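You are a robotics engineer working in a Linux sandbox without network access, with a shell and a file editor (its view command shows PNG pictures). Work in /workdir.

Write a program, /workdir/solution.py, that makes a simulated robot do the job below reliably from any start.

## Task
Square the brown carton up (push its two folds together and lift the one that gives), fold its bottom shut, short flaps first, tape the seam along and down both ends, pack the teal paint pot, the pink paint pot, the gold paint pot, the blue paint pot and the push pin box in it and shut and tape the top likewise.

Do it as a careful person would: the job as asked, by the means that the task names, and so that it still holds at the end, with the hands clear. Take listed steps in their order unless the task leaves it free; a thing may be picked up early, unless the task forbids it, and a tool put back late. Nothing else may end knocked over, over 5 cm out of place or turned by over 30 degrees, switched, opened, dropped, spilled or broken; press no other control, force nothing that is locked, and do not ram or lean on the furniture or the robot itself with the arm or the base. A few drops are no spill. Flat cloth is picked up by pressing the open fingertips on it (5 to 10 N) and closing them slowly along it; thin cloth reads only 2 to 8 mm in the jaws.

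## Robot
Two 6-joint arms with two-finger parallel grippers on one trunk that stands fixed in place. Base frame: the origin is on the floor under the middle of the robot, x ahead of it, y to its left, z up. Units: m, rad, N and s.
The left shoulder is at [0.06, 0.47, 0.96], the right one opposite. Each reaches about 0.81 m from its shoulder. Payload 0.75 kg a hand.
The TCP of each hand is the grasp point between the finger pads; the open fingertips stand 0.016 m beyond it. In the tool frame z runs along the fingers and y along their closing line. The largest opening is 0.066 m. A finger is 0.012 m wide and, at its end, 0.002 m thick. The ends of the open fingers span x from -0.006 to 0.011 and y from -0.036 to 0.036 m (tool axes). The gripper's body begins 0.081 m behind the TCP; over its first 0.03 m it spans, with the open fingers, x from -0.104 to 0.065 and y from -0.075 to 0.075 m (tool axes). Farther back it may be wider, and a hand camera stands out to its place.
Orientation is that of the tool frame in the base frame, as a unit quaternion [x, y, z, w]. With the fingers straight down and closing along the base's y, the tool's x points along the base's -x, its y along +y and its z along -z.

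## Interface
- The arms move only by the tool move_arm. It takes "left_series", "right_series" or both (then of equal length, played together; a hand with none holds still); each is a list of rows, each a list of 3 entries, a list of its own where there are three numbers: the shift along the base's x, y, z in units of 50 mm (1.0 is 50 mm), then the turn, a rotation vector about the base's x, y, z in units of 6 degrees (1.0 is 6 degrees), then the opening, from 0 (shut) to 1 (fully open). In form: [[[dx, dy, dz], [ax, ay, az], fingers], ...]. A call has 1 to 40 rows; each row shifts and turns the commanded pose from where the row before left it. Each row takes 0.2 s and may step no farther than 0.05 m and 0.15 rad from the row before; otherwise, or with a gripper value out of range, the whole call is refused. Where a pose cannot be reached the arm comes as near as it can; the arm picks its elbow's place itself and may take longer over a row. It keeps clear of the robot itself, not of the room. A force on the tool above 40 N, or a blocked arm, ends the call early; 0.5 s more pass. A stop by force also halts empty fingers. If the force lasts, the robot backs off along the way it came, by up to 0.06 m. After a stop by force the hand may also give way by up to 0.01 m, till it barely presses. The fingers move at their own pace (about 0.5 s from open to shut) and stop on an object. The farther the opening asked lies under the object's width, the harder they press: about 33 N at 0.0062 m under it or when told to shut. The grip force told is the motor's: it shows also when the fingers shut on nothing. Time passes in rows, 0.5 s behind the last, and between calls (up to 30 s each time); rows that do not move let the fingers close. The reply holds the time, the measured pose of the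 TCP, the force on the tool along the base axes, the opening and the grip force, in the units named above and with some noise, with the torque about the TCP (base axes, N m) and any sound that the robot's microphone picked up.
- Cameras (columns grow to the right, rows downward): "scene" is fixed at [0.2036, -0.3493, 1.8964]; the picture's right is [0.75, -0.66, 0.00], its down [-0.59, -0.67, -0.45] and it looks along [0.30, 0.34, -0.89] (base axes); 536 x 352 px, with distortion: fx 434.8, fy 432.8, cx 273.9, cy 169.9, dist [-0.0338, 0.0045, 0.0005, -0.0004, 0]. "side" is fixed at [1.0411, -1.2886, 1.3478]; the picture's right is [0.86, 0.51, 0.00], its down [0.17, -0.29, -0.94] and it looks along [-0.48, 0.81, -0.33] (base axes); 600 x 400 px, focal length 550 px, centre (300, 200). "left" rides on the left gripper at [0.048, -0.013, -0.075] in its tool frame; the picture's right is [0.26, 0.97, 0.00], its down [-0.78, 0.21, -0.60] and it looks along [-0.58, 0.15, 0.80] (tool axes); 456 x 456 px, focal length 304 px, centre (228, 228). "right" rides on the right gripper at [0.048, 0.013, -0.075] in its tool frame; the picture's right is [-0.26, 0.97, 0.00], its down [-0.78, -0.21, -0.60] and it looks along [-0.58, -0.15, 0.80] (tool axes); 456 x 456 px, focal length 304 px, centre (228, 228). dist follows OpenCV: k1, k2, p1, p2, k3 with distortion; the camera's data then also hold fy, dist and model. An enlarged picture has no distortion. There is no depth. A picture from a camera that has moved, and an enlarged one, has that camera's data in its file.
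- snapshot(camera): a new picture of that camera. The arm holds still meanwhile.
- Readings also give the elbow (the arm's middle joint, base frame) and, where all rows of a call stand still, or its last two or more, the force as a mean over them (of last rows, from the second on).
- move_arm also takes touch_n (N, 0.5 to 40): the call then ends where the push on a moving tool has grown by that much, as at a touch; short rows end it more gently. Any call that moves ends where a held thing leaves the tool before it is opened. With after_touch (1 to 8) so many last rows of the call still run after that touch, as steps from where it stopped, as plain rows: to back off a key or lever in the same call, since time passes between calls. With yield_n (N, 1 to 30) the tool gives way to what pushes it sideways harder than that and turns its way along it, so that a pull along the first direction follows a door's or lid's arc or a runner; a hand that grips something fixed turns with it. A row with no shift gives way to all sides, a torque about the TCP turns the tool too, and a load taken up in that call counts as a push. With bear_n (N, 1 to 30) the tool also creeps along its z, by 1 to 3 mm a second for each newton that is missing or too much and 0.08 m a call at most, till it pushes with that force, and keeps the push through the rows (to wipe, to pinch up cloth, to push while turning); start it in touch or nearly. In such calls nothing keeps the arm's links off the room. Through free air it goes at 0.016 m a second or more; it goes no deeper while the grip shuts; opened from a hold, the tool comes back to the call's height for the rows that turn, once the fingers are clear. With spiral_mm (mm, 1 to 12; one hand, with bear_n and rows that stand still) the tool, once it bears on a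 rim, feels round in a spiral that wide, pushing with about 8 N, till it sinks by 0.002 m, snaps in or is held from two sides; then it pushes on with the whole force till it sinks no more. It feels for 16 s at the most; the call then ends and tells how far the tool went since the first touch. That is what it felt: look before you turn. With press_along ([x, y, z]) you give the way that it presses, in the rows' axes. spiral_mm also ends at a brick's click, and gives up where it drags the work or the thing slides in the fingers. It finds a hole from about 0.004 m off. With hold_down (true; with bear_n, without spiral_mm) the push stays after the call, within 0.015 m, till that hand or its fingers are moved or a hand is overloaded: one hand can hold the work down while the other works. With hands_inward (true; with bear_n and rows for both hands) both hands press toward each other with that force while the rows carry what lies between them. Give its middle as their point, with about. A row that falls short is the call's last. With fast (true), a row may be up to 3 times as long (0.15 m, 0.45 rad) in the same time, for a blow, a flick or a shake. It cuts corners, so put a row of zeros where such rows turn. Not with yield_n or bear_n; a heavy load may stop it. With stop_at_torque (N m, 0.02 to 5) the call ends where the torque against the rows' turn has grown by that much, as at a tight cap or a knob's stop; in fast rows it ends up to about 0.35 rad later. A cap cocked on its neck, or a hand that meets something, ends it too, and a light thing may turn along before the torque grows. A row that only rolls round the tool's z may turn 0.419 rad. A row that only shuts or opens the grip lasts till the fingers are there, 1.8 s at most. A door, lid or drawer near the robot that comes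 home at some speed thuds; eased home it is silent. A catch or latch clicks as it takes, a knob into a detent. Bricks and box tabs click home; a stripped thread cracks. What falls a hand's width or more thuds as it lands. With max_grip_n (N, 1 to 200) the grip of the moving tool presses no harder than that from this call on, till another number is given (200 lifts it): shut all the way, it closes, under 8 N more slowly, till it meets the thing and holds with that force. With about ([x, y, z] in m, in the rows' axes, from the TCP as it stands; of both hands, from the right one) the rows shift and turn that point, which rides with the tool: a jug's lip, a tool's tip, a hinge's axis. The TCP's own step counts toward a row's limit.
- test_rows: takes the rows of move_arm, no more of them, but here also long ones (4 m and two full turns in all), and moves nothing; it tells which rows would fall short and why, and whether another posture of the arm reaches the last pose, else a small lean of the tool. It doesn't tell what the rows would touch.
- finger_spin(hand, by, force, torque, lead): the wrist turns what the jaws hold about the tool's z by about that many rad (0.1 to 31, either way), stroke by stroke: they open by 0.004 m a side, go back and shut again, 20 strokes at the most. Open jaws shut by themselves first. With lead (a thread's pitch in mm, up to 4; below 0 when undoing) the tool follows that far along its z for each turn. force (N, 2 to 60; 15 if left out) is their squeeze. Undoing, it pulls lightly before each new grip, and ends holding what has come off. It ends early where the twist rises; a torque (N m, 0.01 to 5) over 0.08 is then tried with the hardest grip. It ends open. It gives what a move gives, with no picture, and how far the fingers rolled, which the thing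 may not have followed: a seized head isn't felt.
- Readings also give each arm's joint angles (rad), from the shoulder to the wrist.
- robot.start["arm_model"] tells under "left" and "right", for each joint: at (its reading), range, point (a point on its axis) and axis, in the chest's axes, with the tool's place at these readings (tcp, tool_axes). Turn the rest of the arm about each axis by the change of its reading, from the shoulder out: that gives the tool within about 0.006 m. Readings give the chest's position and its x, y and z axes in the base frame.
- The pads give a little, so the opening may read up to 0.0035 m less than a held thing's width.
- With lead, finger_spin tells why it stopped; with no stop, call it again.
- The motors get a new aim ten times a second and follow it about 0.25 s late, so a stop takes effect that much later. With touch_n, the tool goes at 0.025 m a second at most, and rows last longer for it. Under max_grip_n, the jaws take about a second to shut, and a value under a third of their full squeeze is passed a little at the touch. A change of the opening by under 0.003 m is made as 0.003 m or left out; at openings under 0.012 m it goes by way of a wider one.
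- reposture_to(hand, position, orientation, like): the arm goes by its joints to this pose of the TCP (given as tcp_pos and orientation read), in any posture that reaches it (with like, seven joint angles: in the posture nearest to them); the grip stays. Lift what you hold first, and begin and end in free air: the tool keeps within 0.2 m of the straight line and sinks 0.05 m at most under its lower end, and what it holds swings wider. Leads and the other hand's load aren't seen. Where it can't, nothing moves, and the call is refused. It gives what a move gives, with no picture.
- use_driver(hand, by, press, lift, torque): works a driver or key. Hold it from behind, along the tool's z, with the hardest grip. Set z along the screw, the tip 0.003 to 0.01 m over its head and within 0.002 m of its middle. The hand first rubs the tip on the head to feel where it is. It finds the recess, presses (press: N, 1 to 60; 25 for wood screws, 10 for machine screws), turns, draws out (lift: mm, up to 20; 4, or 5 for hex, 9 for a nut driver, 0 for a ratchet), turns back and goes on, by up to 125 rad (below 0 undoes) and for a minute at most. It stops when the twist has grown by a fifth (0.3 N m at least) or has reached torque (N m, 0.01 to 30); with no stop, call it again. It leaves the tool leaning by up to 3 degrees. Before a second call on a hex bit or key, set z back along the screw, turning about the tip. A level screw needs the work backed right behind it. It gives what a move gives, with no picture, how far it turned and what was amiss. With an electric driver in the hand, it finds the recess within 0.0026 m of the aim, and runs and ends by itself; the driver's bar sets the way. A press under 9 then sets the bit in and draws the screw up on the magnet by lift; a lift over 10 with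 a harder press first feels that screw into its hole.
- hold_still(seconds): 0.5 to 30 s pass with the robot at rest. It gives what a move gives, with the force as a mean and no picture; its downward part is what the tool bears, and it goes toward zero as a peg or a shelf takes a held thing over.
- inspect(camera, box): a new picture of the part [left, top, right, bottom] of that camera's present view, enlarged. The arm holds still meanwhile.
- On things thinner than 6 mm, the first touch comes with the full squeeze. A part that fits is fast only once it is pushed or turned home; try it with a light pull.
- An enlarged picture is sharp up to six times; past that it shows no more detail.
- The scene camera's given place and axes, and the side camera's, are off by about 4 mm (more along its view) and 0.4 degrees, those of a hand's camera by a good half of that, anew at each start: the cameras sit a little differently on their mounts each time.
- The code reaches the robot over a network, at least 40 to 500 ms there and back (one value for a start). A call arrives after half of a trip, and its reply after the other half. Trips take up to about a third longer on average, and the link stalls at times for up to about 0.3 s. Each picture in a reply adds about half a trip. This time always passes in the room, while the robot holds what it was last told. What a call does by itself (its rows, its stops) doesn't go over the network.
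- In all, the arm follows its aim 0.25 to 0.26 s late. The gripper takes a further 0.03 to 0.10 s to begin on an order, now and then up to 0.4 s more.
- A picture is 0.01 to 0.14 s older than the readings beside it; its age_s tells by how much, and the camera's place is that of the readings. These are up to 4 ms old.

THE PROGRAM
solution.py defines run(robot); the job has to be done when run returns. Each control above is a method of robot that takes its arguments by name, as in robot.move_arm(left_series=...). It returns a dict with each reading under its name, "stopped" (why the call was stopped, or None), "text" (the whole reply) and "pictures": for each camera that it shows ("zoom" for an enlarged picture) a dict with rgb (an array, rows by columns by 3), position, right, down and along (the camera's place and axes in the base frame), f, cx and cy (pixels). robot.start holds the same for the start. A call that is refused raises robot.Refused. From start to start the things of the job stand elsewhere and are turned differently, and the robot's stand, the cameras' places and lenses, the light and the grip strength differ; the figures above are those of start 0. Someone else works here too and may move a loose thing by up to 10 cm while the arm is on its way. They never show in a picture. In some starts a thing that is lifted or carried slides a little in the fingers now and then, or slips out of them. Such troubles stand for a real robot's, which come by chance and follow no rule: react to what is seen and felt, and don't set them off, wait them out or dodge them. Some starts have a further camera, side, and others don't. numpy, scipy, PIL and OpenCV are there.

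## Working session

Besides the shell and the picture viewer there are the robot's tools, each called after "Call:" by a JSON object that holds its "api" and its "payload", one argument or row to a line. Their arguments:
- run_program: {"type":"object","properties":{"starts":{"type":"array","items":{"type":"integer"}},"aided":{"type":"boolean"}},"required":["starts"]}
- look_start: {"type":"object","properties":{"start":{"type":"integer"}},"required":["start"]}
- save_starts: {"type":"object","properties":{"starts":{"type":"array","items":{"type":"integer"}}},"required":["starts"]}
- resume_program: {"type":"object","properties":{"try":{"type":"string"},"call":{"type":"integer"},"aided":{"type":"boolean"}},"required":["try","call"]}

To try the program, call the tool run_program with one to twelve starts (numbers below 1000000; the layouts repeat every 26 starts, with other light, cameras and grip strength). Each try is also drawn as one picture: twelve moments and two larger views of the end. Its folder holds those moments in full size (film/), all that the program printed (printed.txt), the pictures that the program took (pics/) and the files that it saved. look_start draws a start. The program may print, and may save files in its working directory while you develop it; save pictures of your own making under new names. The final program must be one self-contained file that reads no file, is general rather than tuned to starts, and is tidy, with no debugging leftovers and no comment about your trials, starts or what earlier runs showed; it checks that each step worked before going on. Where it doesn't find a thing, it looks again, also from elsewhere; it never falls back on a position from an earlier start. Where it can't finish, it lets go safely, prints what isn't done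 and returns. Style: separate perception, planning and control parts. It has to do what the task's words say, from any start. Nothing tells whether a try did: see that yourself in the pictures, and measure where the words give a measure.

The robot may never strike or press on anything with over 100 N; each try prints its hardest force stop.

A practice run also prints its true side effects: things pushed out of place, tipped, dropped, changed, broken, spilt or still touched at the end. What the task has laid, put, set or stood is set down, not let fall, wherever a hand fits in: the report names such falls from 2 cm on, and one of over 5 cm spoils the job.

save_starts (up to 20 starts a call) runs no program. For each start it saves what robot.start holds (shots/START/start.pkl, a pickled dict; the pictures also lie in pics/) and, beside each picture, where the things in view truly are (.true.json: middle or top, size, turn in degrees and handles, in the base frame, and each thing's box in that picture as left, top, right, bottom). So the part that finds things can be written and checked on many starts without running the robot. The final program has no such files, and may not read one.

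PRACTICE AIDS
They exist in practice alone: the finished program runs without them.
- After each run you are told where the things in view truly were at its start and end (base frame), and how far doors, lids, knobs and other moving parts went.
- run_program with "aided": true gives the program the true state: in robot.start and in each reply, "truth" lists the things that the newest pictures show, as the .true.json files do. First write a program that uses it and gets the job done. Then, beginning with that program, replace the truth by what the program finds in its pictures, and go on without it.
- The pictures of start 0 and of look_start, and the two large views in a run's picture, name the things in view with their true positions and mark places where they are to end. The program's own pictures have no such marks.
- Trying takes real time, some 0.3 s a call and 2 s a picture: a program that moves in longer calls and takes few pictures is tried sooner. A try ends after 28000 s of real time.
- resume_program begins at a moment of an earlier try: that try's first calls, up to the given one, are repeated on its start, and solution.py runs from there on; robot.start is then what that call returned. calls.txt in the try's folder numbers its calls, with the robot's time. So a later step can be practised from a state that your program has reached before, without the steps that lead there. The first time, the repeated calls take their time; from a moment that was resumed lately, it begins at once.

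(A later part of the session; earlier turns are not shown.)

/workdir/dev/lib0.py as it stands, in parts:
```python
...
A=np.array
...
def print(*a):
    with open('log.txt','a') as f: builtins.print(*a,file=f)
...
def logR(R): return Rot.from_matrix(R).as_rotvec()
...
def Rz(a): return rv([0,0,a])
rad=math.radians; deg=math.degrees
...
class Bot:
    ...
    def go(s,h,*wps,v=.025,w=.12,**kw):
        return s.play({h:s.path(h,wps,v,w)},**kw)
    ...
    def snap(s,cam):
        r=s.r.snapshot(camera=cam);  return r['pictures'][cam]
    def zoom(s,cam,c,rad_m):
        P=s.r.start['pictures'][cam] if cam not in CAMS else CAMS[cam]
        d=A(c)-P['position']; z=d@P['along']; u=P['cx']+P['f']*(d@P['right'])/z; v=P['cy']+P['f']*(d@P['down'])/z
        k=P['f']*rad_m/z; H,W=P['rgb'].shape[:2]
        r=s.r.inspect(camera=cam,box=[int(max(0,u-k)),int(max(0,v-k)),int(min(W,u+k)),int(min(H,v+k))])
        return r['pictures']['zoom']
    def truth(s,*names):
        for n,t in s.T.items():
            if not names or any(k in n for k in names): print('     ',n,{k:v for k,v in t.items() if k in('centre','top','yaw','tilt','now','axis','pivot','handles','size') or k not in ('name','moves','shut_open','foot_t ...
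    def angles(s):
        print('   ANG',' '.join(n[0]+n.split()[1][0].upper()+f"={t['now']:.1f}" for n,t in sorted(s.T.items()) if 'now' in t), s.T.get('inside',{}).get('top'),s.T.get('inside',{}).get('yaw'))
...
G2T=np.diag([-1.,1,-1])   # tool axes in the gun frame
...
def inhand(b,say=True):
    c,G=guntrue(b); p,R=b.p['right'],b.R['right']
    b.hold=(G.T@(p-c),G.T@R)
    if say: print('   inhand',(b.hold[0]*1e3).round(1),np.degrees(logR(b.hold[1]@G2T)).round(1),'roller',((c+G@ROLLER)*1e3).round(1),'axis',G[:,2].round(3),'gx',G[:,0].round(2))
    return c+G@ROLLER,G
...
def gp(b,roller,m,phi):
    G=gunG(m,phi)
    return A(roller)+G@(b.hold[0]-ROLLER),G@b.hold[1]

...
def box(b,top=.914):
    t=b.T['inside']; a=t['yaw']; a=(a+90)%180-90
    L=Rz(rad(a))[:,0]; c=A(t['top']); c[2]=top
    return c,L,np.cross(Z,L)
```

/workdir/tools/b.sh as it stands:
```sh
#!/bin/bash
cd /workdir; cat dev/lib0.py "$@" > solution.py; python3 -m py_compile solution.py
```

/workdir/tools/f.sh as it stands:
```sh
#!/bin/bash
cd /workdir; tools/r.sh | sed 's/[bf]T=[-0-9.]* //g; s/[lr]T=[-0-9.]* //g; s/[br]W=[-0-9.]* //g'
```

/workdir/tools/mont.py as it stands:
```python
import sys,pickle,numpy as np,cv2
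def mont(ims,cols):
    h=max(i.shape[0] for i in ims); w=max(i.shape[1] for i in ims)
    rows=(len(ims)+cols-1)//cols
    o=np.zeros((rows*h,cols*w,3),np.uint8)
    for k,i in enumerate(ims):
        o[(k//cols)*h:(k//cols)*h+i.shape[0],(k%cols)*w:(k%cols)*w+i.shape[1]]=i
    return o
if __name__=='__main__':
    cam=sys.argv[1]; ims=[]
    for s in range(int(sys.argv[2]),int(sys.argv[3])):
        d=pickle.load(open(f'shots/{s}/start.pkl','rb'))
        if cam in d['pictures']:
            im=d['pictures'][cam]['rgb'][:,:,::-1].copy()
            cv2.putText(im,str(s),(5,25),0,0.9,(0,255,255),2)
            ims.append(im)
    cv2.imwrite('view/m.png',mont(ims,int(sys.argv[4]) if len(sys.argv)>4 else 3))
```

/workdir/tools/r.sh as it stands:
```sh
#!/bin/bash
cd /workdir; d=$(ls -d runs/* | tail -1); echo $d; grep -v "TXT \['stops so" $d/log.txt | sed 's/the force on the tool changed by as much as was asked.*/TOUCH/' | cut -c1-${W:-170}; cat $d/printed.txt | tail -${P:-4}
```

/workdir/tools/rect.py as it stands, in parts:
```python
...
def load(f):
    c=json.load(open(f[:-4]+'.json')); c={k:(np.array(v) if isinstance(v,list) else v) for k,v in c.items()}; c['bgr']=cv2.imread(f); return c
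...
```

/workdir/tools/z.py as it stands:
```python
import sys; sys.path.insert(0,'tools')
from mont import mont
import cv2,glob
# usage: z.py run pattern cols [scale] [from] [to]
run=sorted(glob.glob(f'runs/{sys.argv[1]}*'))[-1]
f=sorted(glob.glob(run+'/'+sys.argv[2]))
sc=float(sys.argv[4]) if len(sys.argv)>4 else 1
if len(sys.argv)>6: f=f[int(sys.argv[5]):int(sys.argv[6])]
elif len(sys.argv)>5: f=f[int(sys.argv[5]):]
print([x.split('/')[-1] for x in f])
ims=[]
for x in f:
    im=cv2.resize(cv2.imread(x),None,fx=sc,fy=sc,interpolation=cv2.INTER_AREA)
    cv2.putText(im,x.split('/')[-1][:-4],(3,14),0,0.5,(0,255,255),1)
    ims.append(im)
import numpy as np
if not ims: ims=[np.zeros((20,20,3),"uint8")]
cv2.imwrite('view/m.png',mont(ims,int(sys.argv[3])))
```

View /workdir/view/m1.png

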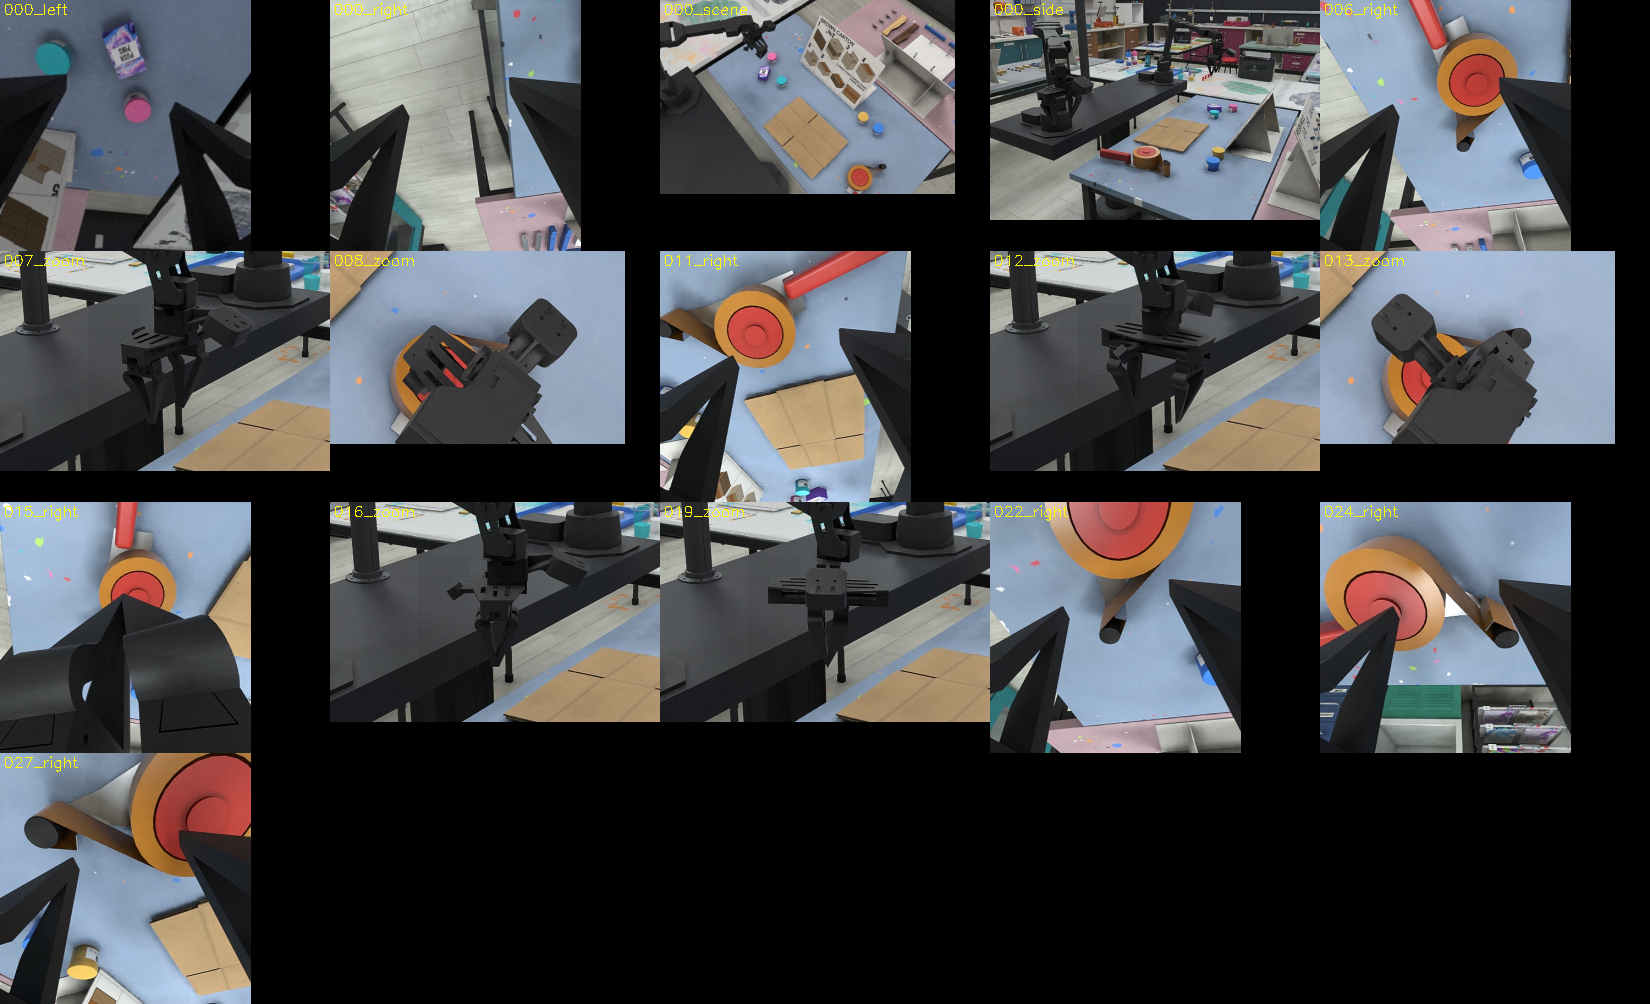

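View /workdir/view/m.png

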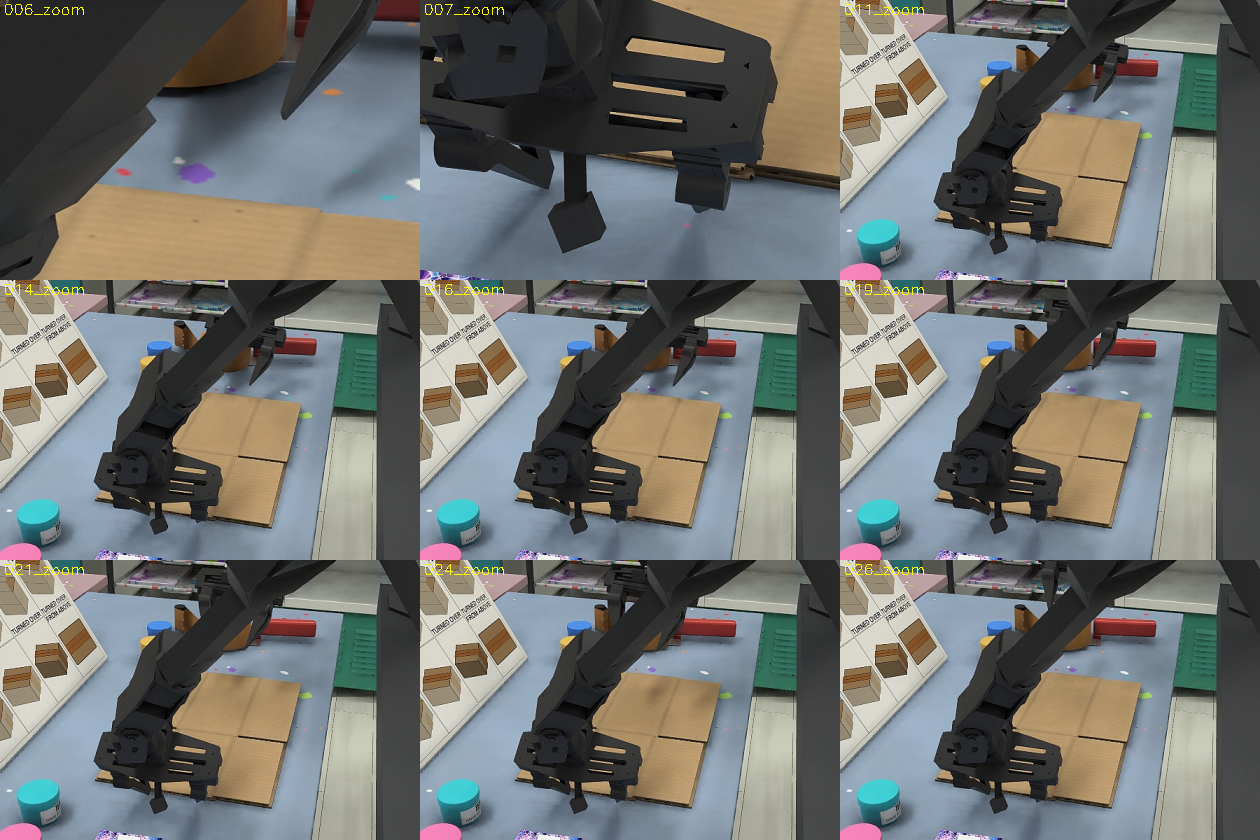

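```bash
cd /workdir && python3 - <<'E'
import cv2,numpy as np
a=cv2.imread('runs/005_start0/pics/022_right.png')[20:300,100:380]
b=cv2.imread('runs/005_start0/pics/024_right.png')[40:320,130:410]
c=cv2.imread('runs/005_start0/pics/027_right.png')[0:280,0:280]
im=np.hstack([cv2.resize(x,None,fx=2,fy=2,interpolation=cv2.INTER_CUBIC) for x in (a,b,c)])
im=(255*(im/255.)**0.7).astype('uint8')
cv2.imwrite('view/m.png',im)
E
cat dev/e5.py dev/e6.py; ls runs/015*/pics
```

```text
def run(robot):
    b=Bot(robot)
    o,X,Y,Z=cframe(b)
    def C(x,y,z): return o+x*X+y*Y+z*Z
    def tl(a,D): return -Z*np.cos(rad(a))+D*np.sin(rad(a))
    RL=tool(tl(30,Y),y=-X); RR=tool(tl(-42,X),x=-Y)
    up=RR[:,1]*np.sign(RR[2,1])
    def tr(p): return tip(p,RR)+up*.034
    def look(): b.zoom('scene',C(.07,0,.05),.22); b.angles()
    b.go2([(tip(C(0,-.15,.08),RL),RL,1)],[(tr(C(.275,0,.08)),RR,1)],quiet=True)
    b.go2([(tip(C(0,-.15,.015),RL),RL,1)],[(tr(C(.275,0,.015)),RR,1)],quiet=True)
    b.go('left',(tip(C(0,-.15,-.01),RL),),v=.004,touch_n=6)
    b.go('right',(tr(C(.275,0,-.015)),),v=.004,touch_n=6)
    pl=b.p['left']-Z*.005; pr=b.p['right']-Z*.004
    b.go('left',(pl+Y*.033,),v=.005); b.angles()
    b.r.inspect(camera='left',box=[100,80,356,300])
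    o,X,Y,Z=cframe(b)
    b.go('right',(pr-X*.028,),v=.005); look()
    for a in (8,16,25):
        r=.145
        b.go('right',(tr(C(.1+r*np.cos(rad(a)),0,r*np.sin(rad(a)))),),v=.005)
        look()
    b.zoom('side',C(.07,0,.05),.22)
def run(robot):
    b=Bot(robot)
    o,X,Y,Z=cframe(b); print(o,X)
    def C(x,y,z): return o+x*X+y*Y+z*Z
    def tl(a,D): return -Z*np.cos(rad(a))+D*np.sin(rad(a))
    RL=tool(tl(30,Y),y=-X); RR=tool(tl(-42,X),x=-Y)
    up=RR[:,1]*np.sign(RR[2,1])
    def tr(p): return tip(p,RR)+up*.034
    def look(): b.zoom('scene',C(.07,0,.05),.22); b.angles()
    b.go2([(tip(C(-0.01,-.142,.08),RL),RL,1)],[(tr(C(.275,-.108,.08)),RR,1)],quiet=True)
    b.go2([(tip(C(-0.01,-.142,.015),RL),RL,1)],[(tr(C(.275,-.108,.015)),RR,1)],quiet=True)
    b.go('left',(tip(C(-0.01,-.142,-.01),RL),),v=.004,touch_n=6)
    b.go('right',(tr(C(.275,-.108,-.015)),),v=.004,touch_n=6)
    pl=b.p['left']+Z*.002; pr=b.p['right']-Z*.004
    b.go('left',(pl+Z*.005,),v=.005)
    b.go('left',(pl+Y*.026,),v=.005); b.angles()
    b.go('left',(pl+Y*.026-Z*.012,),v=.005); b.angles()
    b.r.inspect(camera='left',box=[100,80,356,300])
    o,X,Y,Z=cframe(b)
    b.go('right',(pr-X*.028,),v=.005); look()
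    for a in (8,14,20,28):
        r=.145
        b.go('right',(tr(C(.1+r*np.cos(rad(a)),-.108,r*np.sin(rad(a)))),),v=.005)
        look()
    b.zoom('side',C(.07,0,.05),.22)
    b.go('right',(b.p['right']+X*.05,),v=.005); look()
    b.r.hold_still(seconds=5); look()
000_left.json
000_left.png
000_right.json
000_right.png
000_scene.json
000_scene.png
000_side.json
000_side.png
013_zoom.json
013_zoom.png
014_zoom.json
014_zoom.png
031_zoom.json
031_zoom.png
032_zoom.json
032_zoom.png
033_zoom.json
033_zoom.png
```

View /workdir/view/m.png

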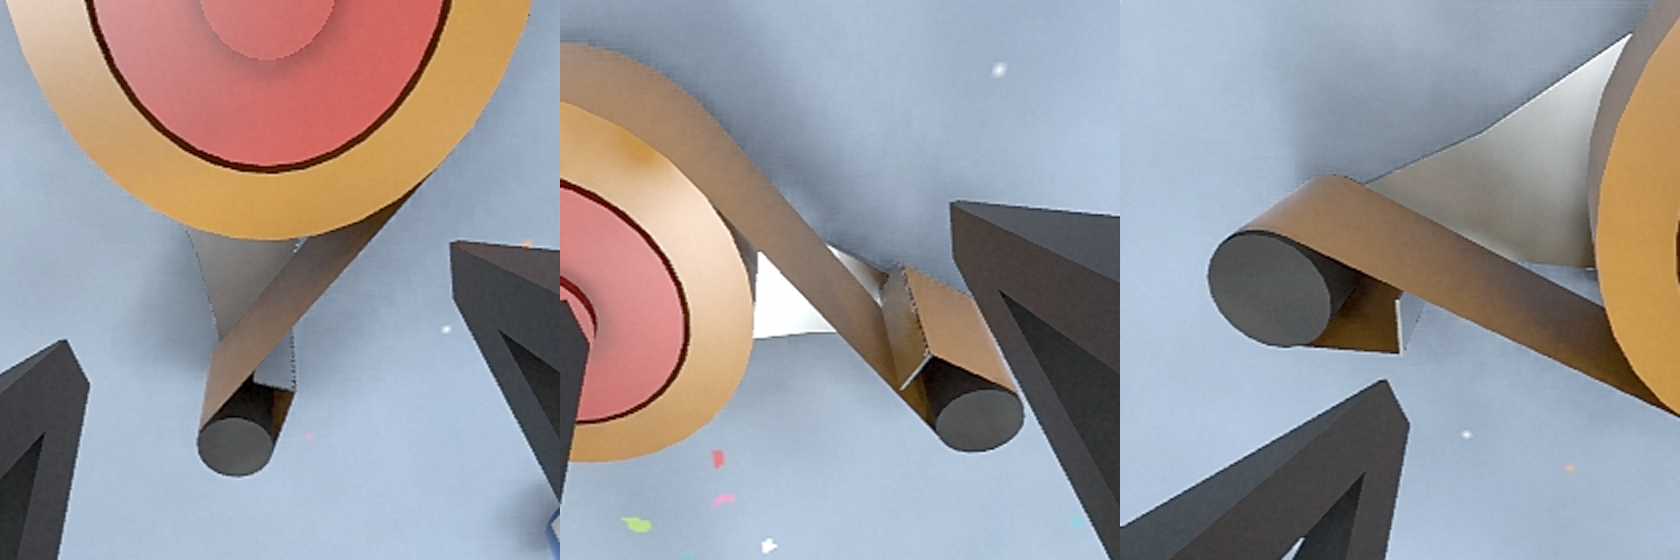

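```bash
cd /workdir && cat > dev/e26.py <<'E'
def run(robot):
    b=Bot(robot,('043',181,20))
    b.snap('scene'); inhand(b); b.angles()
    pl,RL=b.cmd['left']
    b.go('left',(pl-Z*.012,)); b.angles()
    b.go('left',(pl-Z*.012+A([-.035,-.06,0]),),v=.008); b.snap('scene'); b.angles(); b.truth('wall')
    t=b.T['left wall']['centre'] if 'left wall' in b.T else None
    u=A(b.T['right wall']['centre']); c,L,W=box(b)
    m=-L; c=u-L*.107; c[2]=.914
    r0=c+L*(.109+.012+.03)-Z*.045
    b.go('right',gp(b,A([r0[0],-.22,.94]),m,30)); 
    b.go('right',gp(b,r0,m,30)); b.snap('scene'); r,G=inhand(b)
    print('want',r0)
    b.zoom('side',r0,.2); b.snap('left')
E
tools/b.sh dev/e26.py; python3 -c "
import pickle
s=pickle.load(open('shots/20/start.pkl','rb'))
for c in ('scene','side'): print(c,s['pictures'][c]['position'],s['pictures'][c]['along'])"
```

```text
scene [0.2689 0.0697 1.8007] [ 0.217  -0.0943 -0.9716]
side [0.2096 0.782  1.2451] [ 0.2443 -0.8706 -0.427 ]
```

Call:
{"api": "resume_program", "payload": {
  "try": "043_start20",
  "call": 181,
  "aided": true
}}

```text
start 20: the program crashed; ended at 399 s after 4 calls; force stops 0; side effects: kit carton back bottom is still touched; kit carton front bottom is still touched; kit gun is still touched; picture: runs/044_start20/film.png
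truly, at the start (base frame, m): brown carton middle [0.43, 0.025, 0.742], turned -90.0 degrees; teal paint pot middle [0.59, 0.215, 0.76], turned -79.0 degrees; brown carton inside top [0.388, 0.025, 0.818], turned -90.0 degrees; pink paint pot middle [0.57, 0.3, 0.76], turned -76.0 degrees; gold paint pot middle [0.605, -0.285, 0.76], turned -99.0 degrees; blue paint pot middle [0.62, -0.37, 0.76], turned -103.0 degrees; push pin box middle [0.45, 0.28, 0.757], turned -87.0 degrees; brown carton back bottom flap middle [0.344, -0.125, 0.751], turned to 0.0 degrees (shut 90.0, open 0.0); brown carton back wall middle [0.43, -0.125, 0.751], turned to 178.0 degrees (shut 90.0, open 0.0); brown carton front bottom flap middle [0.344, 0.025, 0.742], turned to 0.0 degrees (shut 90.0, open 0.0); brown carton left bottom flap middle [0.348, 0.055, 0.748], turned to 0.0 degrees (shut 90.0, open 0.0); brown carton back top flap middle [0.516, -0.125, 0.751], turned to 0.0 degrees (shut 90.0, open 0.0); brown carton left wall middle [0.43, 0.055, 0.748], turned to 2.0 degrees (shut 90.0, open 0.0); brown carton front top flap middle [0.516, 0.025, 0.742], turned to 0.0 degrees (shut 90.0, open 0.0); brown carton left top flap middle [0.512, 0.055, 0.748], turned to 0.0 degrees (shut 90.0, open 0.0); red tape gun middle [0.442, -0.421, 0.769], turned 10.0 degrees
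truly, at the end (base frame, m): brown carton middle [0.4, -0.128, 0.863], turned 1.0 degrees; teal paint pot middle [0.59, 0.215, 0.76], turned -79.0 degrees; brown carton inside top [0.399, -0.052, 0.906], turned 1.0 degrees; pink paint pot middle [0.57, 0.3, 0.76], turned -76.0 degrees; gold paint pot middle [0.605, -0.285, 0.76], turned -99.0 degrees; push pin box middle [0.447, 0.281, 0.757], turned -88.0 degrees; brown carton left bottom flap middle [0.331, -0.053, 0.908], turned to 89.5 degrees (shut 90.0, open 0.0); brown carton back bottom flap middle [0.4, -0.013, 0.914], turned to 86.5 degrees (shut 90.0, open 0.0); red tape gun middle [0.524, -0.248, 1.065], turned -156.0 degrees; brown carton front bottom flap middle [0.399, -0.09, 0.914], turned to 86.3 degrees (shut 90.0, open 0.0); brown carton left wall middle [0.293, -0.053, 0.863], turned to 89.1 degrees (shut 90.0, open 0.0); brown carton back wall middle [0.399, 0.026, 0.864], turned to 90.9 degrees (shut 90.0, open 0.0); brown carton right bottom flap middle [0.468, -0.05, 0.908], turned to 89.5 degrees (shut 90.0, open 0.0); brown carton left top flap middle [0.292, -0.052, 0.781], turned to -0.6 degrees (shut 90.0, open 0.0); brown carton right wall middle [0.506, -0.05, 0.864], turned to 89.1 degrees (shut 90.0, open 0.0); brown carton back top flap middle [0.399, 0.027, 0.778], turned to -1.8 degrees (shut 90.0, open 0.0)
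truly, parts that move: brown carton back bottom flap turns from 90 (shut) to 0 (open) degrees: 0 at the start, 0 to 90.3 on the way, 86.5 at the end; brown carton back wall turns from 90 (shut) to 0 (open) degrees: 178 at the start, 90.8 to 178 on the way, 90.9 at the end; brown carton front bottom flap turns from 90 (shut) to 0 (open) degrees: 0 at the start, 0 to 90.3 on the way, 86.3 at the end; brown carton left bottom flap turns from 90 (shut) to 0 (open) degrees: 0 at the start, 0 to 90 on the way, 89.5 at the end; brown carton back top flap turns from 90 (shut) to 0 (open) degrees: 0 at the start, -1.9 to 0 on the way, -1.8 at the end; brown carton left wall turns from 90 (shut) to 0 (open) degrees: 2 at the start, 2 to 89.2 on the way, 89.1 at the end; brown carton front top flap turns from 90 (shut) to 0 (open) degrees: 0 at the start, 0 to 0 on the way, 0 at the end; brown carton left top flap turns from 90 (shut) to 0 (open) degrees: 0 at the start, -0.6 to 0 on the way, -0.6 at the end
Traceback (most recent call last):
  File "solution.py", line 240, in run
    b.go('right',gp(b,A([r0[0],-.22,.94]),m,30));
    ~~~~^^^^^^^^^^^^^^^^^^^^^^^^^^^^^^^^^^^^^^^^
  File "solution.py", line 141, in go
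    return s.play({h:s.path(h,wps,v,w)},**kw)
           ~~~~~~^^^^^^^^^^^^^^^^^^^^^^^^^^^^
  File "solution.py", line 101, in play
    if not ik(h,P,Q): raise RuntimeError(f'unreachable {h} row {i}/{len(x)} {P} z={Q[:,2]}')
                      ^^^^^^^^^^^^^^^^^^^^^^^^^^^^^^^^^^^^^^^^^^^^^^^^^^^^^^^^^^^^^^^^^^^^^^
RuntimeError: unreachable right row 4/7 [ 0.6328 -0.2211  1.1055] z=[-0.0897  0.9882 -0.1238]
```

```bash
cd /workdir && W=220 tools/f.sh; python3 tools/z.py 044 'pics/*.png' 3 1
```

```text
runs/044_start20
   inhand [-55.9 -14.7  -3. ] [-1.7 -7.4  0.2] roller [ 444.  -260.8  938.5] axis [-0.007 -0.994  0.105] gx [-0.22 -0.1  -0.97]
   ANG bB=83.3 fB=84.8 lB=89.4 lW=89.0 rB=89.4 [0.418, 0.001, 0.906] 1.0
#183 l p 362 -1 936 e 12 -11 45 | -2 -3 -0 F 1 -3 11 w 65.7
   ANG bB=86.2 fB=86.0 lB=89.5 lW=88.9 rB=89.5 [0.419, -0.002, 0.906] 1.0
#184 l p 341 -52 935 e 26 -2 44 | -1 -4 1 F -2 13 7 w 65.9
   ANG bB=86.5 fB=86.3 lB=89.5 lW=89.1 rB=89.5 [0.399, -0.052, 0.906] 1.0
      left wall {'centre': [0.293, -0.053, 0.863], 'axis': [0.0, -0.01, 1.0], 'pivot': [0.295, 0.022, 0.864], 'now': 89.1}
      back wall {'centre': [0.399, 0.026, 0.864], 'axis': [0.0, -0.01, 1.0], 'pivot': [0.504, 0.025, 0.864], 'now': 90.9}
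      right wall {'centre': [0.506, -0.05, 0.864], 'axis': [0.0, -0.01, 1.0], 'pivot': [0.505, -0.125, 0.863], 'now': 89.1}
  File "solution.py", line 101, in play
    if not ik(h,P,Q): raise RuntimeError(f'unreachable {h} row {i}/{len(x)} {P} z={Q[:,2]}')
                      ^^^^^^^^^^^^^^^^^^^^^^^^^^^^^^^^^^^^^^^^^^^^^^^^^^^^^^^^^^^^^^^^^^^^^^
RuntimeError: unreachable right row 4/7 [ 0.6328 -0.2211  1.1055] z=[-0.0897  0.9882 -0.1238]
['241_scene.png', '244_scene.png']
```

View /workdir/view/m.png

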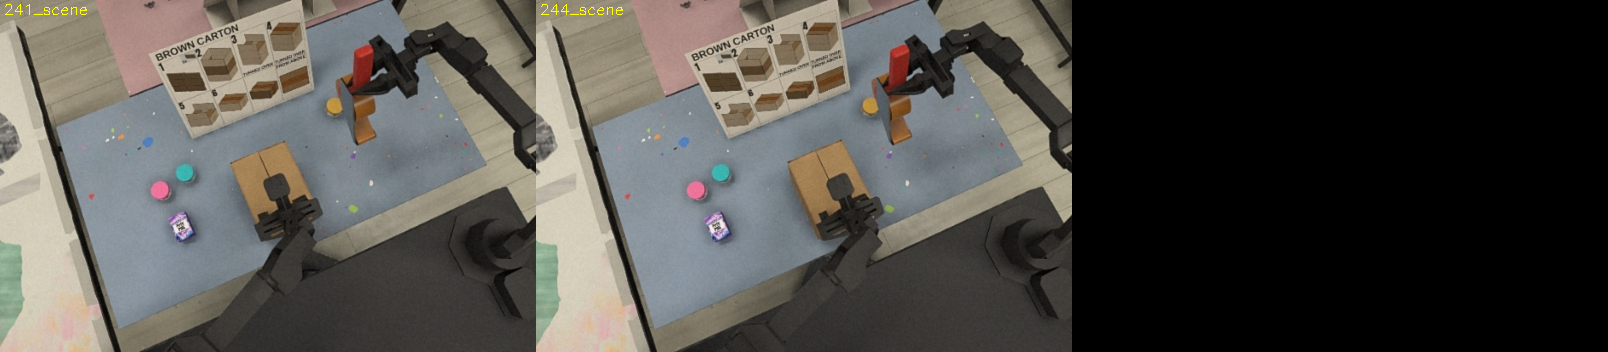

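```bash
cd /workdir && tail -5 runs/044*/calls.txt | cut -c1-150; cat > dev/e26.py <<'E'
def run(robot):
    b=Bot(robot,('044',184,20))
    b.snap('scene'); inhand(b); b.angles()
    pl,RL=b.cmd['left']; c,L,W=box(b)
    b.go('left',*[(c+Rz(rad(a))@(pl-c),Rz(rad(a))@RL) for a in range(-5,-46,-5)],v=.008,w=.05); b.snap('scene'); b.angles()
    c,L,W=box(b); m=-L
    r0=c+L*(.109+.012+.03)-Z*.045
    b.go('right',gp(b,r0+Z*.09-W*.05,m,20)); 
    b.go('right',gp(b,r0,m,20)); b.snap('scene'); r,G=inhand(b)
    print('want',r0)
    b.zoom('side',r0,.2); b.snap('left')
E
tools/b.sh dev/e26.py
```

```text
181 394.1 s move_arm
182 394.4 s snapshot
183 395.5 s move_arm
184 398.1 s move_arm
185 398.4 s snapshot
```

Call:
{"api": "resume_program", "payload": {
  "try": "044_start20",
  "call": 184,
  "aided": true
}}

```text
start 20: the program ran to its end; ended at 409 s after 8 calls; force stops 0; side effects: kit carton back bottom is still touched; kit carton front bottom is still touched; kit gun is still touched; picture: runs/045_start20/film.png
truly, at the start (base frame, m): brown carton middle [0.43, 0.025, 0.742], turned -90.0 degrees; teal paint pot middle [0.59, 0.215, 0.76], turned -79.0 degrees; brown carton inside top [0.388, 0.025, 0.818], turned -90.0 degrees; pink paint pot middle [0.57, 0.3, 0.76], turned -76.0 degrees; gold paint pot middle [0.605, -0.285, 0.76], turned -99.0 degrees; blue paint pot middle [0.62, -0.37, 0.76], turned -103.0 degrees; push pin box middle [0.45, 0.28, 0.757], turned -87.0 degrees; brown carton back bottom flap middle [0.344, -0.125, 0.751], turned to 0.0 degrees (shut 90.0, open 0.0); brown carton back wall middle [0.43, -0.125, 0.751], turned to 178.0 degrees (shut 90.0, open 0.0); brown carton front bottom flap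 middle [0.344, 0.025, 0.742], turned to 0.0 degrees (shut 90.0, open 0.0); brown carton left bottom flap middle [0.348, 0.055, 0.748], turned to 0.0 degrees (shut 90.0, open 0.0); brown carton back top flap middle [0.516, -0.125, 0.751], turned to 0.0 degrees (shut 90.0, open 0.0); brown carton left wall middle [0.43, 0.055, 0.748], turned to 2.0 degrees (shut 90.0, open 0.0); brown carton front top flap middle [0.516, 0.025, 0.742], turned to 0.0 degrees (shut 90.0, open 0.0); brown carton left top flap middle [0.512, 0.055, 0.748], turned to 0.0 degrees (shut 90.0, open 0.0); red tape gun middle [0.442, -0.421, 0.769], turned 10.0 degrees
truly, at the end (base frame, m): brown carton middle [0.382, -0.107, 0.864], turned -17.0 degrees; teal paint pot middle [0.59, 0.215, 0.76], turned -79.0 degrees; brown carton inside top [0.404, -0.034, 0.906], turned -17.0 degrees; pink paint pot middle [0.57, 0.3, 0.76], turned -76.0 degrees; gold paint pot middle [0.605, -0.285, 0.76], turned -99.0 degrees; blue paint pot middle [0.62, -0.37, 0.76], turned -103.0 degrees; push pin box middle [0.447, 0.281, 0.757], turned -88.0 degrees; brown carton left bottom flap middle [0.341, -0.016, 0.908], turned to 89.7 degrees (shut 90.0, open 0.0); red tape gun middle [0.64, -0.11, 0.963], turned 169.0 degrees; brown carton back bottom flap middle [0.422, 0.001, 0.912], turned to 89.9 degrees (shut 90.0, open 0.0); brown carton front bottom flap middle [0.393, -0.071, 0.914], turned to 86.8 degrees (shut 90.0, open 0.0); brown carton left wall middle [0.305, -0.004, 0.864], turned to 87.4 degrees (shut 90.0, open 0.0); brown carton back wall middle [0.433, 0.038, 0.864], turned to 92.6 degrees (shut 90.0, open 0.0); brown carton right bottom flap middle [0.474, -0.053, 0.908], turned to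 89.7 degrees (shut 90.0, open 0.0); brown carton left top flap middle [0.305, -0.004, 0.781], turned to -0.6 degrees (shut 90.0, open 0.0); brown carton back top flap middle [0.432, 0.034, 0.778], turned to 5.4 degrees (shut 90.0, open 0.0)
truly, parts that move: brown carton back bottom flap turns from 90 (shut) to 0 (open) degrees: 0 at the start, 0 to 89.9 on the way, 89.9 at the end; brown carton back wall turns from 90 (shut) to 0 (open) degrees: 178 at the start, 90.9 to 178 on the way, 92.6 at the end; brown carton front bottom flap turns from 90 (shut) to 0 (open) degrees: 0 at the start, 0 to 86.9 on the way, 86.8 at the end; brown carton left bottom flap turns from 90 (shut) to 0 (open) degrees: 0 at the start, 0 to 89.7 on the way, 89.7 at the end; brown carton back top flap turns from 90 (shut) to 0 (open) degrees: 0 at the start, -1.8 to 5.4 on the way, 5.4 at the end; brown carton left wall turns from 90 (shut) to 0 (open) degrees: 2 at the start, 2 to 89.1 on the way, 87.4 at the end; brown carton front top flap turns from 90 (shut) to 0 (open) degrees: 0 at the start, 0 to 0 on the way, 0 at the end; brown carton left top flap turns from 90 (shut) to 0 (open) degrees: 0 at the start, -0.6 to 0 on the way, -0.6 at the end
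```

```bash
cd /workdir && W=220 tools/f.sh; python3 tools/z.py 045 'pics/*.png' 4 .8
```

```text
runs/045_start20
   inhand [-56.5 -15.   -3.3] [-1.3 -7.2  0.8] roller [ 442.7 -260.9  939.3] axis [-0.004 -0.994  0.105] gx [-0.23 -0.1  -0.97]
   ANG bB=86.5 fB=86.3 lB=89.5 lW=89.1 rB=89.5 [0.399, -0.052, 0.906] 1.0
#186 l p 346 -11 934 e 5 -19 43 | -4 -1 -0 F 1 -8 8 w 65.7
   ANG bB=89.9 fB=86.8 lB=89.7 lW=87.4 rB=89.7 [0.404, -0.034, 0.906] -17.0
#188 r p 639 -154 1114 e 7 -1 -19 | -2 3 0 F -16 -3 -7 w 19.9
#189 r p 649 -106 1020 e 3 -2 -23 | -3 3 0 F -16 -5 -3 w 19.9
   inhand [-56.6 -11.8  -4.1] [-1.1 -8.6 -1.8] roller [547.8 -86.8 846.7] axis [-0.286 -0.958  0.035] gx [-0.33  0.06 -0.94]
want [ 0.5484 -0.0781  0.869 ]
['245_scene.png', '247_scene.png', '250_scene.png', '251_zoom.png', '252_left.png']
```

View /workdir/view/m.png

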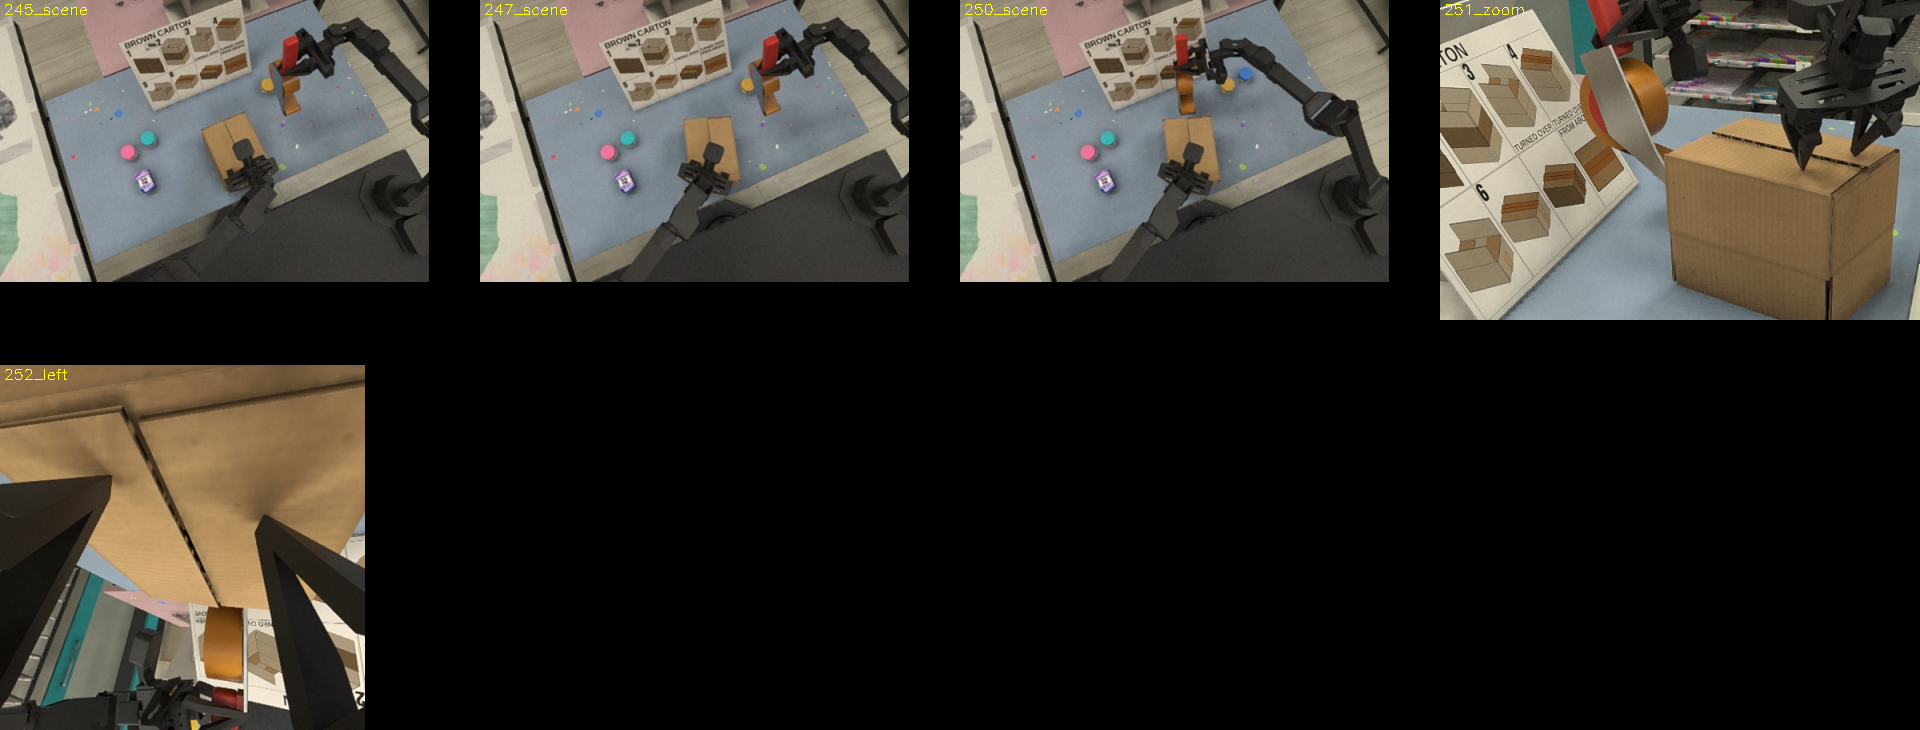

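```bash
cd /workdir && tail -3 runs/045*/calls.txt | cut -c1-150; cat > dev/e27.py <<'E'
def run(robot):
    b=Bot(robot,('045',189,20))
    b.snap('scene'); r,G=inhand(b); b.angles()
    c,L,W=box(b); m=-L
    B=np.c_[L,W,Z]
    e=b.cmd['right'][0]-b.p['right']
    def to(l,z,psi,look=True):
        p,R=gp(b,c+L*l+Z*z,m,psi)
        b.go('right',(p+e,R),v=.006)
        if look:
            h=b.hold; b.zoom('side',c+L*.11,.12); r,G=inhand(b,False); print('    roller',((r-c)@B*1e3).round(0),'axis',(G[:,2]@B).round(2),'psi',round(deg(math.atan2(G[:,0]@m,-G[2,0]))),'hold',(b.hold[0]*1e3).round(0),np.degrees(logR(b.hold[1]@G2T)).round(0)); b.angles(); b.hold=h
    to(.135,-.045,20); to(.115,-.045,20); to(.10,-.045,20); to(.10,-.01,20); to(.10,.008,10); to(.08,.0,0); to(.05,0,0)
    b.snap('left'); b.zoom('scene',c+L*.11,.15)
    to(.05,.05,0)
    b.snap('left'); b.zoom('scene',c+L*.11,.15)
E
tools/b.sh dev/e27.py
```

```text
190 407.6 s snapshot
191 408.0 s inspect
192 408.4 s snapshot
```

Call:
{"api": "resume_program", "payload": {
  "try": "045_start20",
  "call": 189,
  "aided": true
}}

```text
start 20: the program ran to its end; ended at 430 s after 21 calls; force stops 0; side effects: kit carton back bottom is still touched; kit carton front bottom is still touched; kit gun is still touched; picture: runs/046_start20/film.png
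truly, at the start (base frame, m): brown carton middle [0.43, 0.025, 0.742], turned -90.0 degrees; teal paint pot middle [0.59, 0.215, 0.76], turned -79.0 degrees; brown carton inside top [0.388, 0.025, 0.818], turned -90.0 degrees; pink paint pot middle [0.57, 0.3, 0.76], turned -76.0 degrees; gold paint pot middle [0.605, -0.285, 0.76], turned -99.0 degrees; blue paint pot middle [0.62, -0.37, 0.76], turned -103.0 degrees; push pin box middle [0.45, 0.28, 0.757], turned -87.0 degrees; brown carton back bottom flap middle [0.344, -0.125, 0.751], turned to 0.0 degrees (shut 90.0, open 0.0); brown carton back wall middle [0.43, -0.125, 0.751], turned to 178.0 degrees (shut 90.0, open 0.0); brown carton front bottom flap middle [0.344, 0.025, 0.742], turned to 0.0 degrees (shut 90.0, open 0.0); brown carton left bottom flap middle [0.348, 0.055, 0.748], turned to 0.0 degrees (shut 90.0, open 0.0); brown carton back top flap middle [0.516, -0.125, 0.751], turned to 0.0 degrees (shut 90.0, open 0.0); brown carton left wall middle [0.43, 0.055, 0.748], turned to 2.0 degrees (shut 90.0, open 0.0); brown carton front top flap middle [0.516, 0.025, 0.742], turned to 0.0 degrees (shut 90.0, open 0.0); brown carton left top flap middle [0.512, 0.055, 0.748], turned to 0.0 degrees (shut 90.0, open 0.0); red tape gun middle [0.442, -0.421, 0.769], turned 10.0 degrees
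truly, at the end (base frame, m): brown carton middle [0.378, -0.107, 0.864], turned -18.0 degrees; teal paint pot middle [0.59, 0.215, 0.76], turned -79.0 degrees; brown carton inside top [0.402, -0.034, 0.906], turned -18.0 degrees; pink paint pot middle [0.57, 0.3, 0.76], turned -76.0 degrees; gold paint pot middle [0.605, -0.285, 0.76], turned -99.0 degrees; blue paint pot middle [0.62, -0.37, 0.76], turned -103.0 degrees; push pin box middle [0.447, 0.281, 0.757], turned -88.0 degrees; brown carton left bottom flap middle [0.339, -0.015, 0.908], turned to 89.7 degrees (shut 90.0, open 0.0); red tape gun middle [0.5, -0.06, 1.095], turned -146.0 degrees; brown carton back bottom flap middle [0.42, 0.001, 0.912], turned to 90.0 degrees (shut 90.0, open 0.0); brown carton front bottom flap middle [0.389, -0.07, 0.914], turned to 86.9 degrees (shut 90.0, open 0.0); brown carton left wall middle [0.303, -0.001, 0.864], turned to 87.4 degrees (shut 90.0, open 0.0); brown carton back wall middle [0.432, 0.037, 0.864], turned to 92.6 degrees (shut 90.0, open 0.0); brown carton right bottom flap middle [0.47, -0.055, 0.908], turned to 89.7 degrees (shut 90.0, open 0.0); brown carton left top flap middle [0.303, -0.001, 0.781], turned to -0.6 degrees (shut 90.0, open 0.0); brown carton back top flap middle [0.43, 0.033, 0.778], turned to 5.8 degrees (shut 90.0, open 0.0)
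truly, parts that move: brown carton back bottom flap turns from 90 (shut) to 0 (open) degrees: 0 at the start, 0 to 90 on the way, 90 at the end; brown carton back wall turns from 90 (shut) to 0 (open) degrees: 178 at the start, 90.9 to 178 on the way, 92.6 at the end; brown carton front bottom flap turns from 90 (shut) to 0 (open) degrees: 0 at the start, 0 to 87.4 on the way, 86.9 at the end; brown carton left bottom flap turns from 90 (shut) to 0 (open) degrees: 0 at the start, 0 to 89.7 on the way, 89.7 at the end; brown carton back top flap turns from 90 (shut) to 0 (open) degrees: 0 at the start, -1.8 to 5.8 on the way, 5.8 at the end; brown carton left wall turns from 90 (shut) to 0 (open) degrees: 2 at the start, 2 to 89.1 on the way, 87.4 at the end; brown carton front top flap turns from 90 (shut) to 0 (open) degrees: 0 at the start, 0 to 0 on the way, 0 at the end; brown carton left top flap turns from 90 (shut) to 0 (open) degrees: 0 at the start, -0.6 to 0 on the way, -0.6 at the end
```

```bash
cd /workdir && W=220 tools/f.sh; python3 tools/z.py 046 'pics/*.png' 4 .75 1
```

```text
runs/046_start20
   inhand [-56.7 -11.7  -4.1] [-1.1 -8.6 -1.8] roller [547.8 -86.8 846.7] axis [-0.286 -0.958  0.035] gx [-0.33  0.06 -0.94]
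   ANG bB=89.9 fB=86.8 lB=89.7 lW=87.4 rB=89.7 [0.404, -0.034, 0.906] -17.0
#191 r p 641 -100 1026 e 10 -1 -38 | -3 3 0 F 20 6 -6 w 19.9
    roller [133.  -8. -56.] axis [-0.01 -1.    0.07] psi 23 hold [-58. -13.  -4.] [-2. -9. -1.]
   ANG bB=89.9 fB=86.8 lB=89.7 lW=87.4 rB=89.7 [0.404, -0.034, 0.906] -17.0
#193 r p 626 -100 1029 e 14 -8 -35 | -3 3 -1 F 20 6 -5 w 19.9
    roller [122. -12. -55.] axis [-0.04 -1.    0.07] psi 22 hold [-58. -12.  -5.] [-3. -9. -2.]
   ANG bB=89.9 fB=86.8 lB=89.7 lW=87.4 rB=89.7 [0.404, -0.033, 0.906] -17.0
#195 r p 618 -105 1032 e 21 -17 -33 | -3 2 -1 F 20 4 -5 w 19.9
    roller [123. -17. -57.] axis [-0.06 -1.    0.07] psi 19 hold [-58. -11.  -6.] [-3. -9. -3.]
   ANG bB=89.9 fB=86.8 lB=89.7 lW=87.4 rB=89.7 [0.404, -0.033, 0.906] -17.0
#197 r p 619 -104 1056 e 22 -16 -44 | -4 3 -1 F 5 -1 -10 w 19.9
    roller [123. -17. -31.] axis [-0.04 -1.    0.07] psi 19 hold [-56. -11.  -5.] [-2. -9. -4.]
   ANG bB=89.9 fB=86.8 lB=89.7 lW=87.4 rB=89.7 [0.404, -0.033, 0.906] -17.0
#199 r p 589 -90 1103 e 22 -11 -30 | -3 2 -1 F 17 5 -2 w 19.9
    roller [120. -10.   3.] axis [-0.03 -1.    0.05] psi 9 hold [-54.  -7.  -5.] [ -2. -10.  -4.]
   ANG bB=89.7 fB=86.8 lB=89.7 lW=87.4 rB=89.7 [0.404, -0.033, 0.906] -17.0
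#201 r p 544 -79 1118 e 28 -16 -17 | -3 1 -3 F 15 3 0 w 20.1
    roller [112. -18.   7.] axis [-0.05 -1.    0.05] psi -3 hold [-53.  -7.  -7.] [-2. -9. -4.]
   ANG bB=89.8 fB=87.0 lB=89.7 lW=87.4 rB=89.7 [0.404, -0.033, 0.906] -17.0
#203 r p 520 -75 1120 e 33 -21 -15 | -3 -0 -3 F 16 2 1 w 22.0
    roller [112. -19.   7.] axis [-0.07 -1.    0.04] psi -10 hold [-53.  -7.  -7.] [ -3.  -9. -10.]
   ANG bB=90.0 fB=87.4 lB=89.7 lW=87.4 rB=89.7 [0.403, -0.033, 0.906] -17.0
#207 r p 496 -48 1150 e 10 7 -35 | -4 4 0 F 1 0 -9 w 19.6
    roller [40. -5. 43.] axis [-0.   -1.    0.06] psi 3 hold [-55.  -9.  -8.] [ -2. -10.  -1.]
   ANG bB=90.0 fB=87.0 lB=89.7 lW=87.4 rB=89.7 [0.402, -0.034, 0.906] -18.0
['253_zoom.png', '255_zoom.png', '257_zoom.png', '259_zoom.png', '261_zoom.png', '263_zoom.png', '265_zoom.png', '266_left.png', '267_zoom.png', '269_zoom.png', '270_left.png', '271_zoom.png']
```

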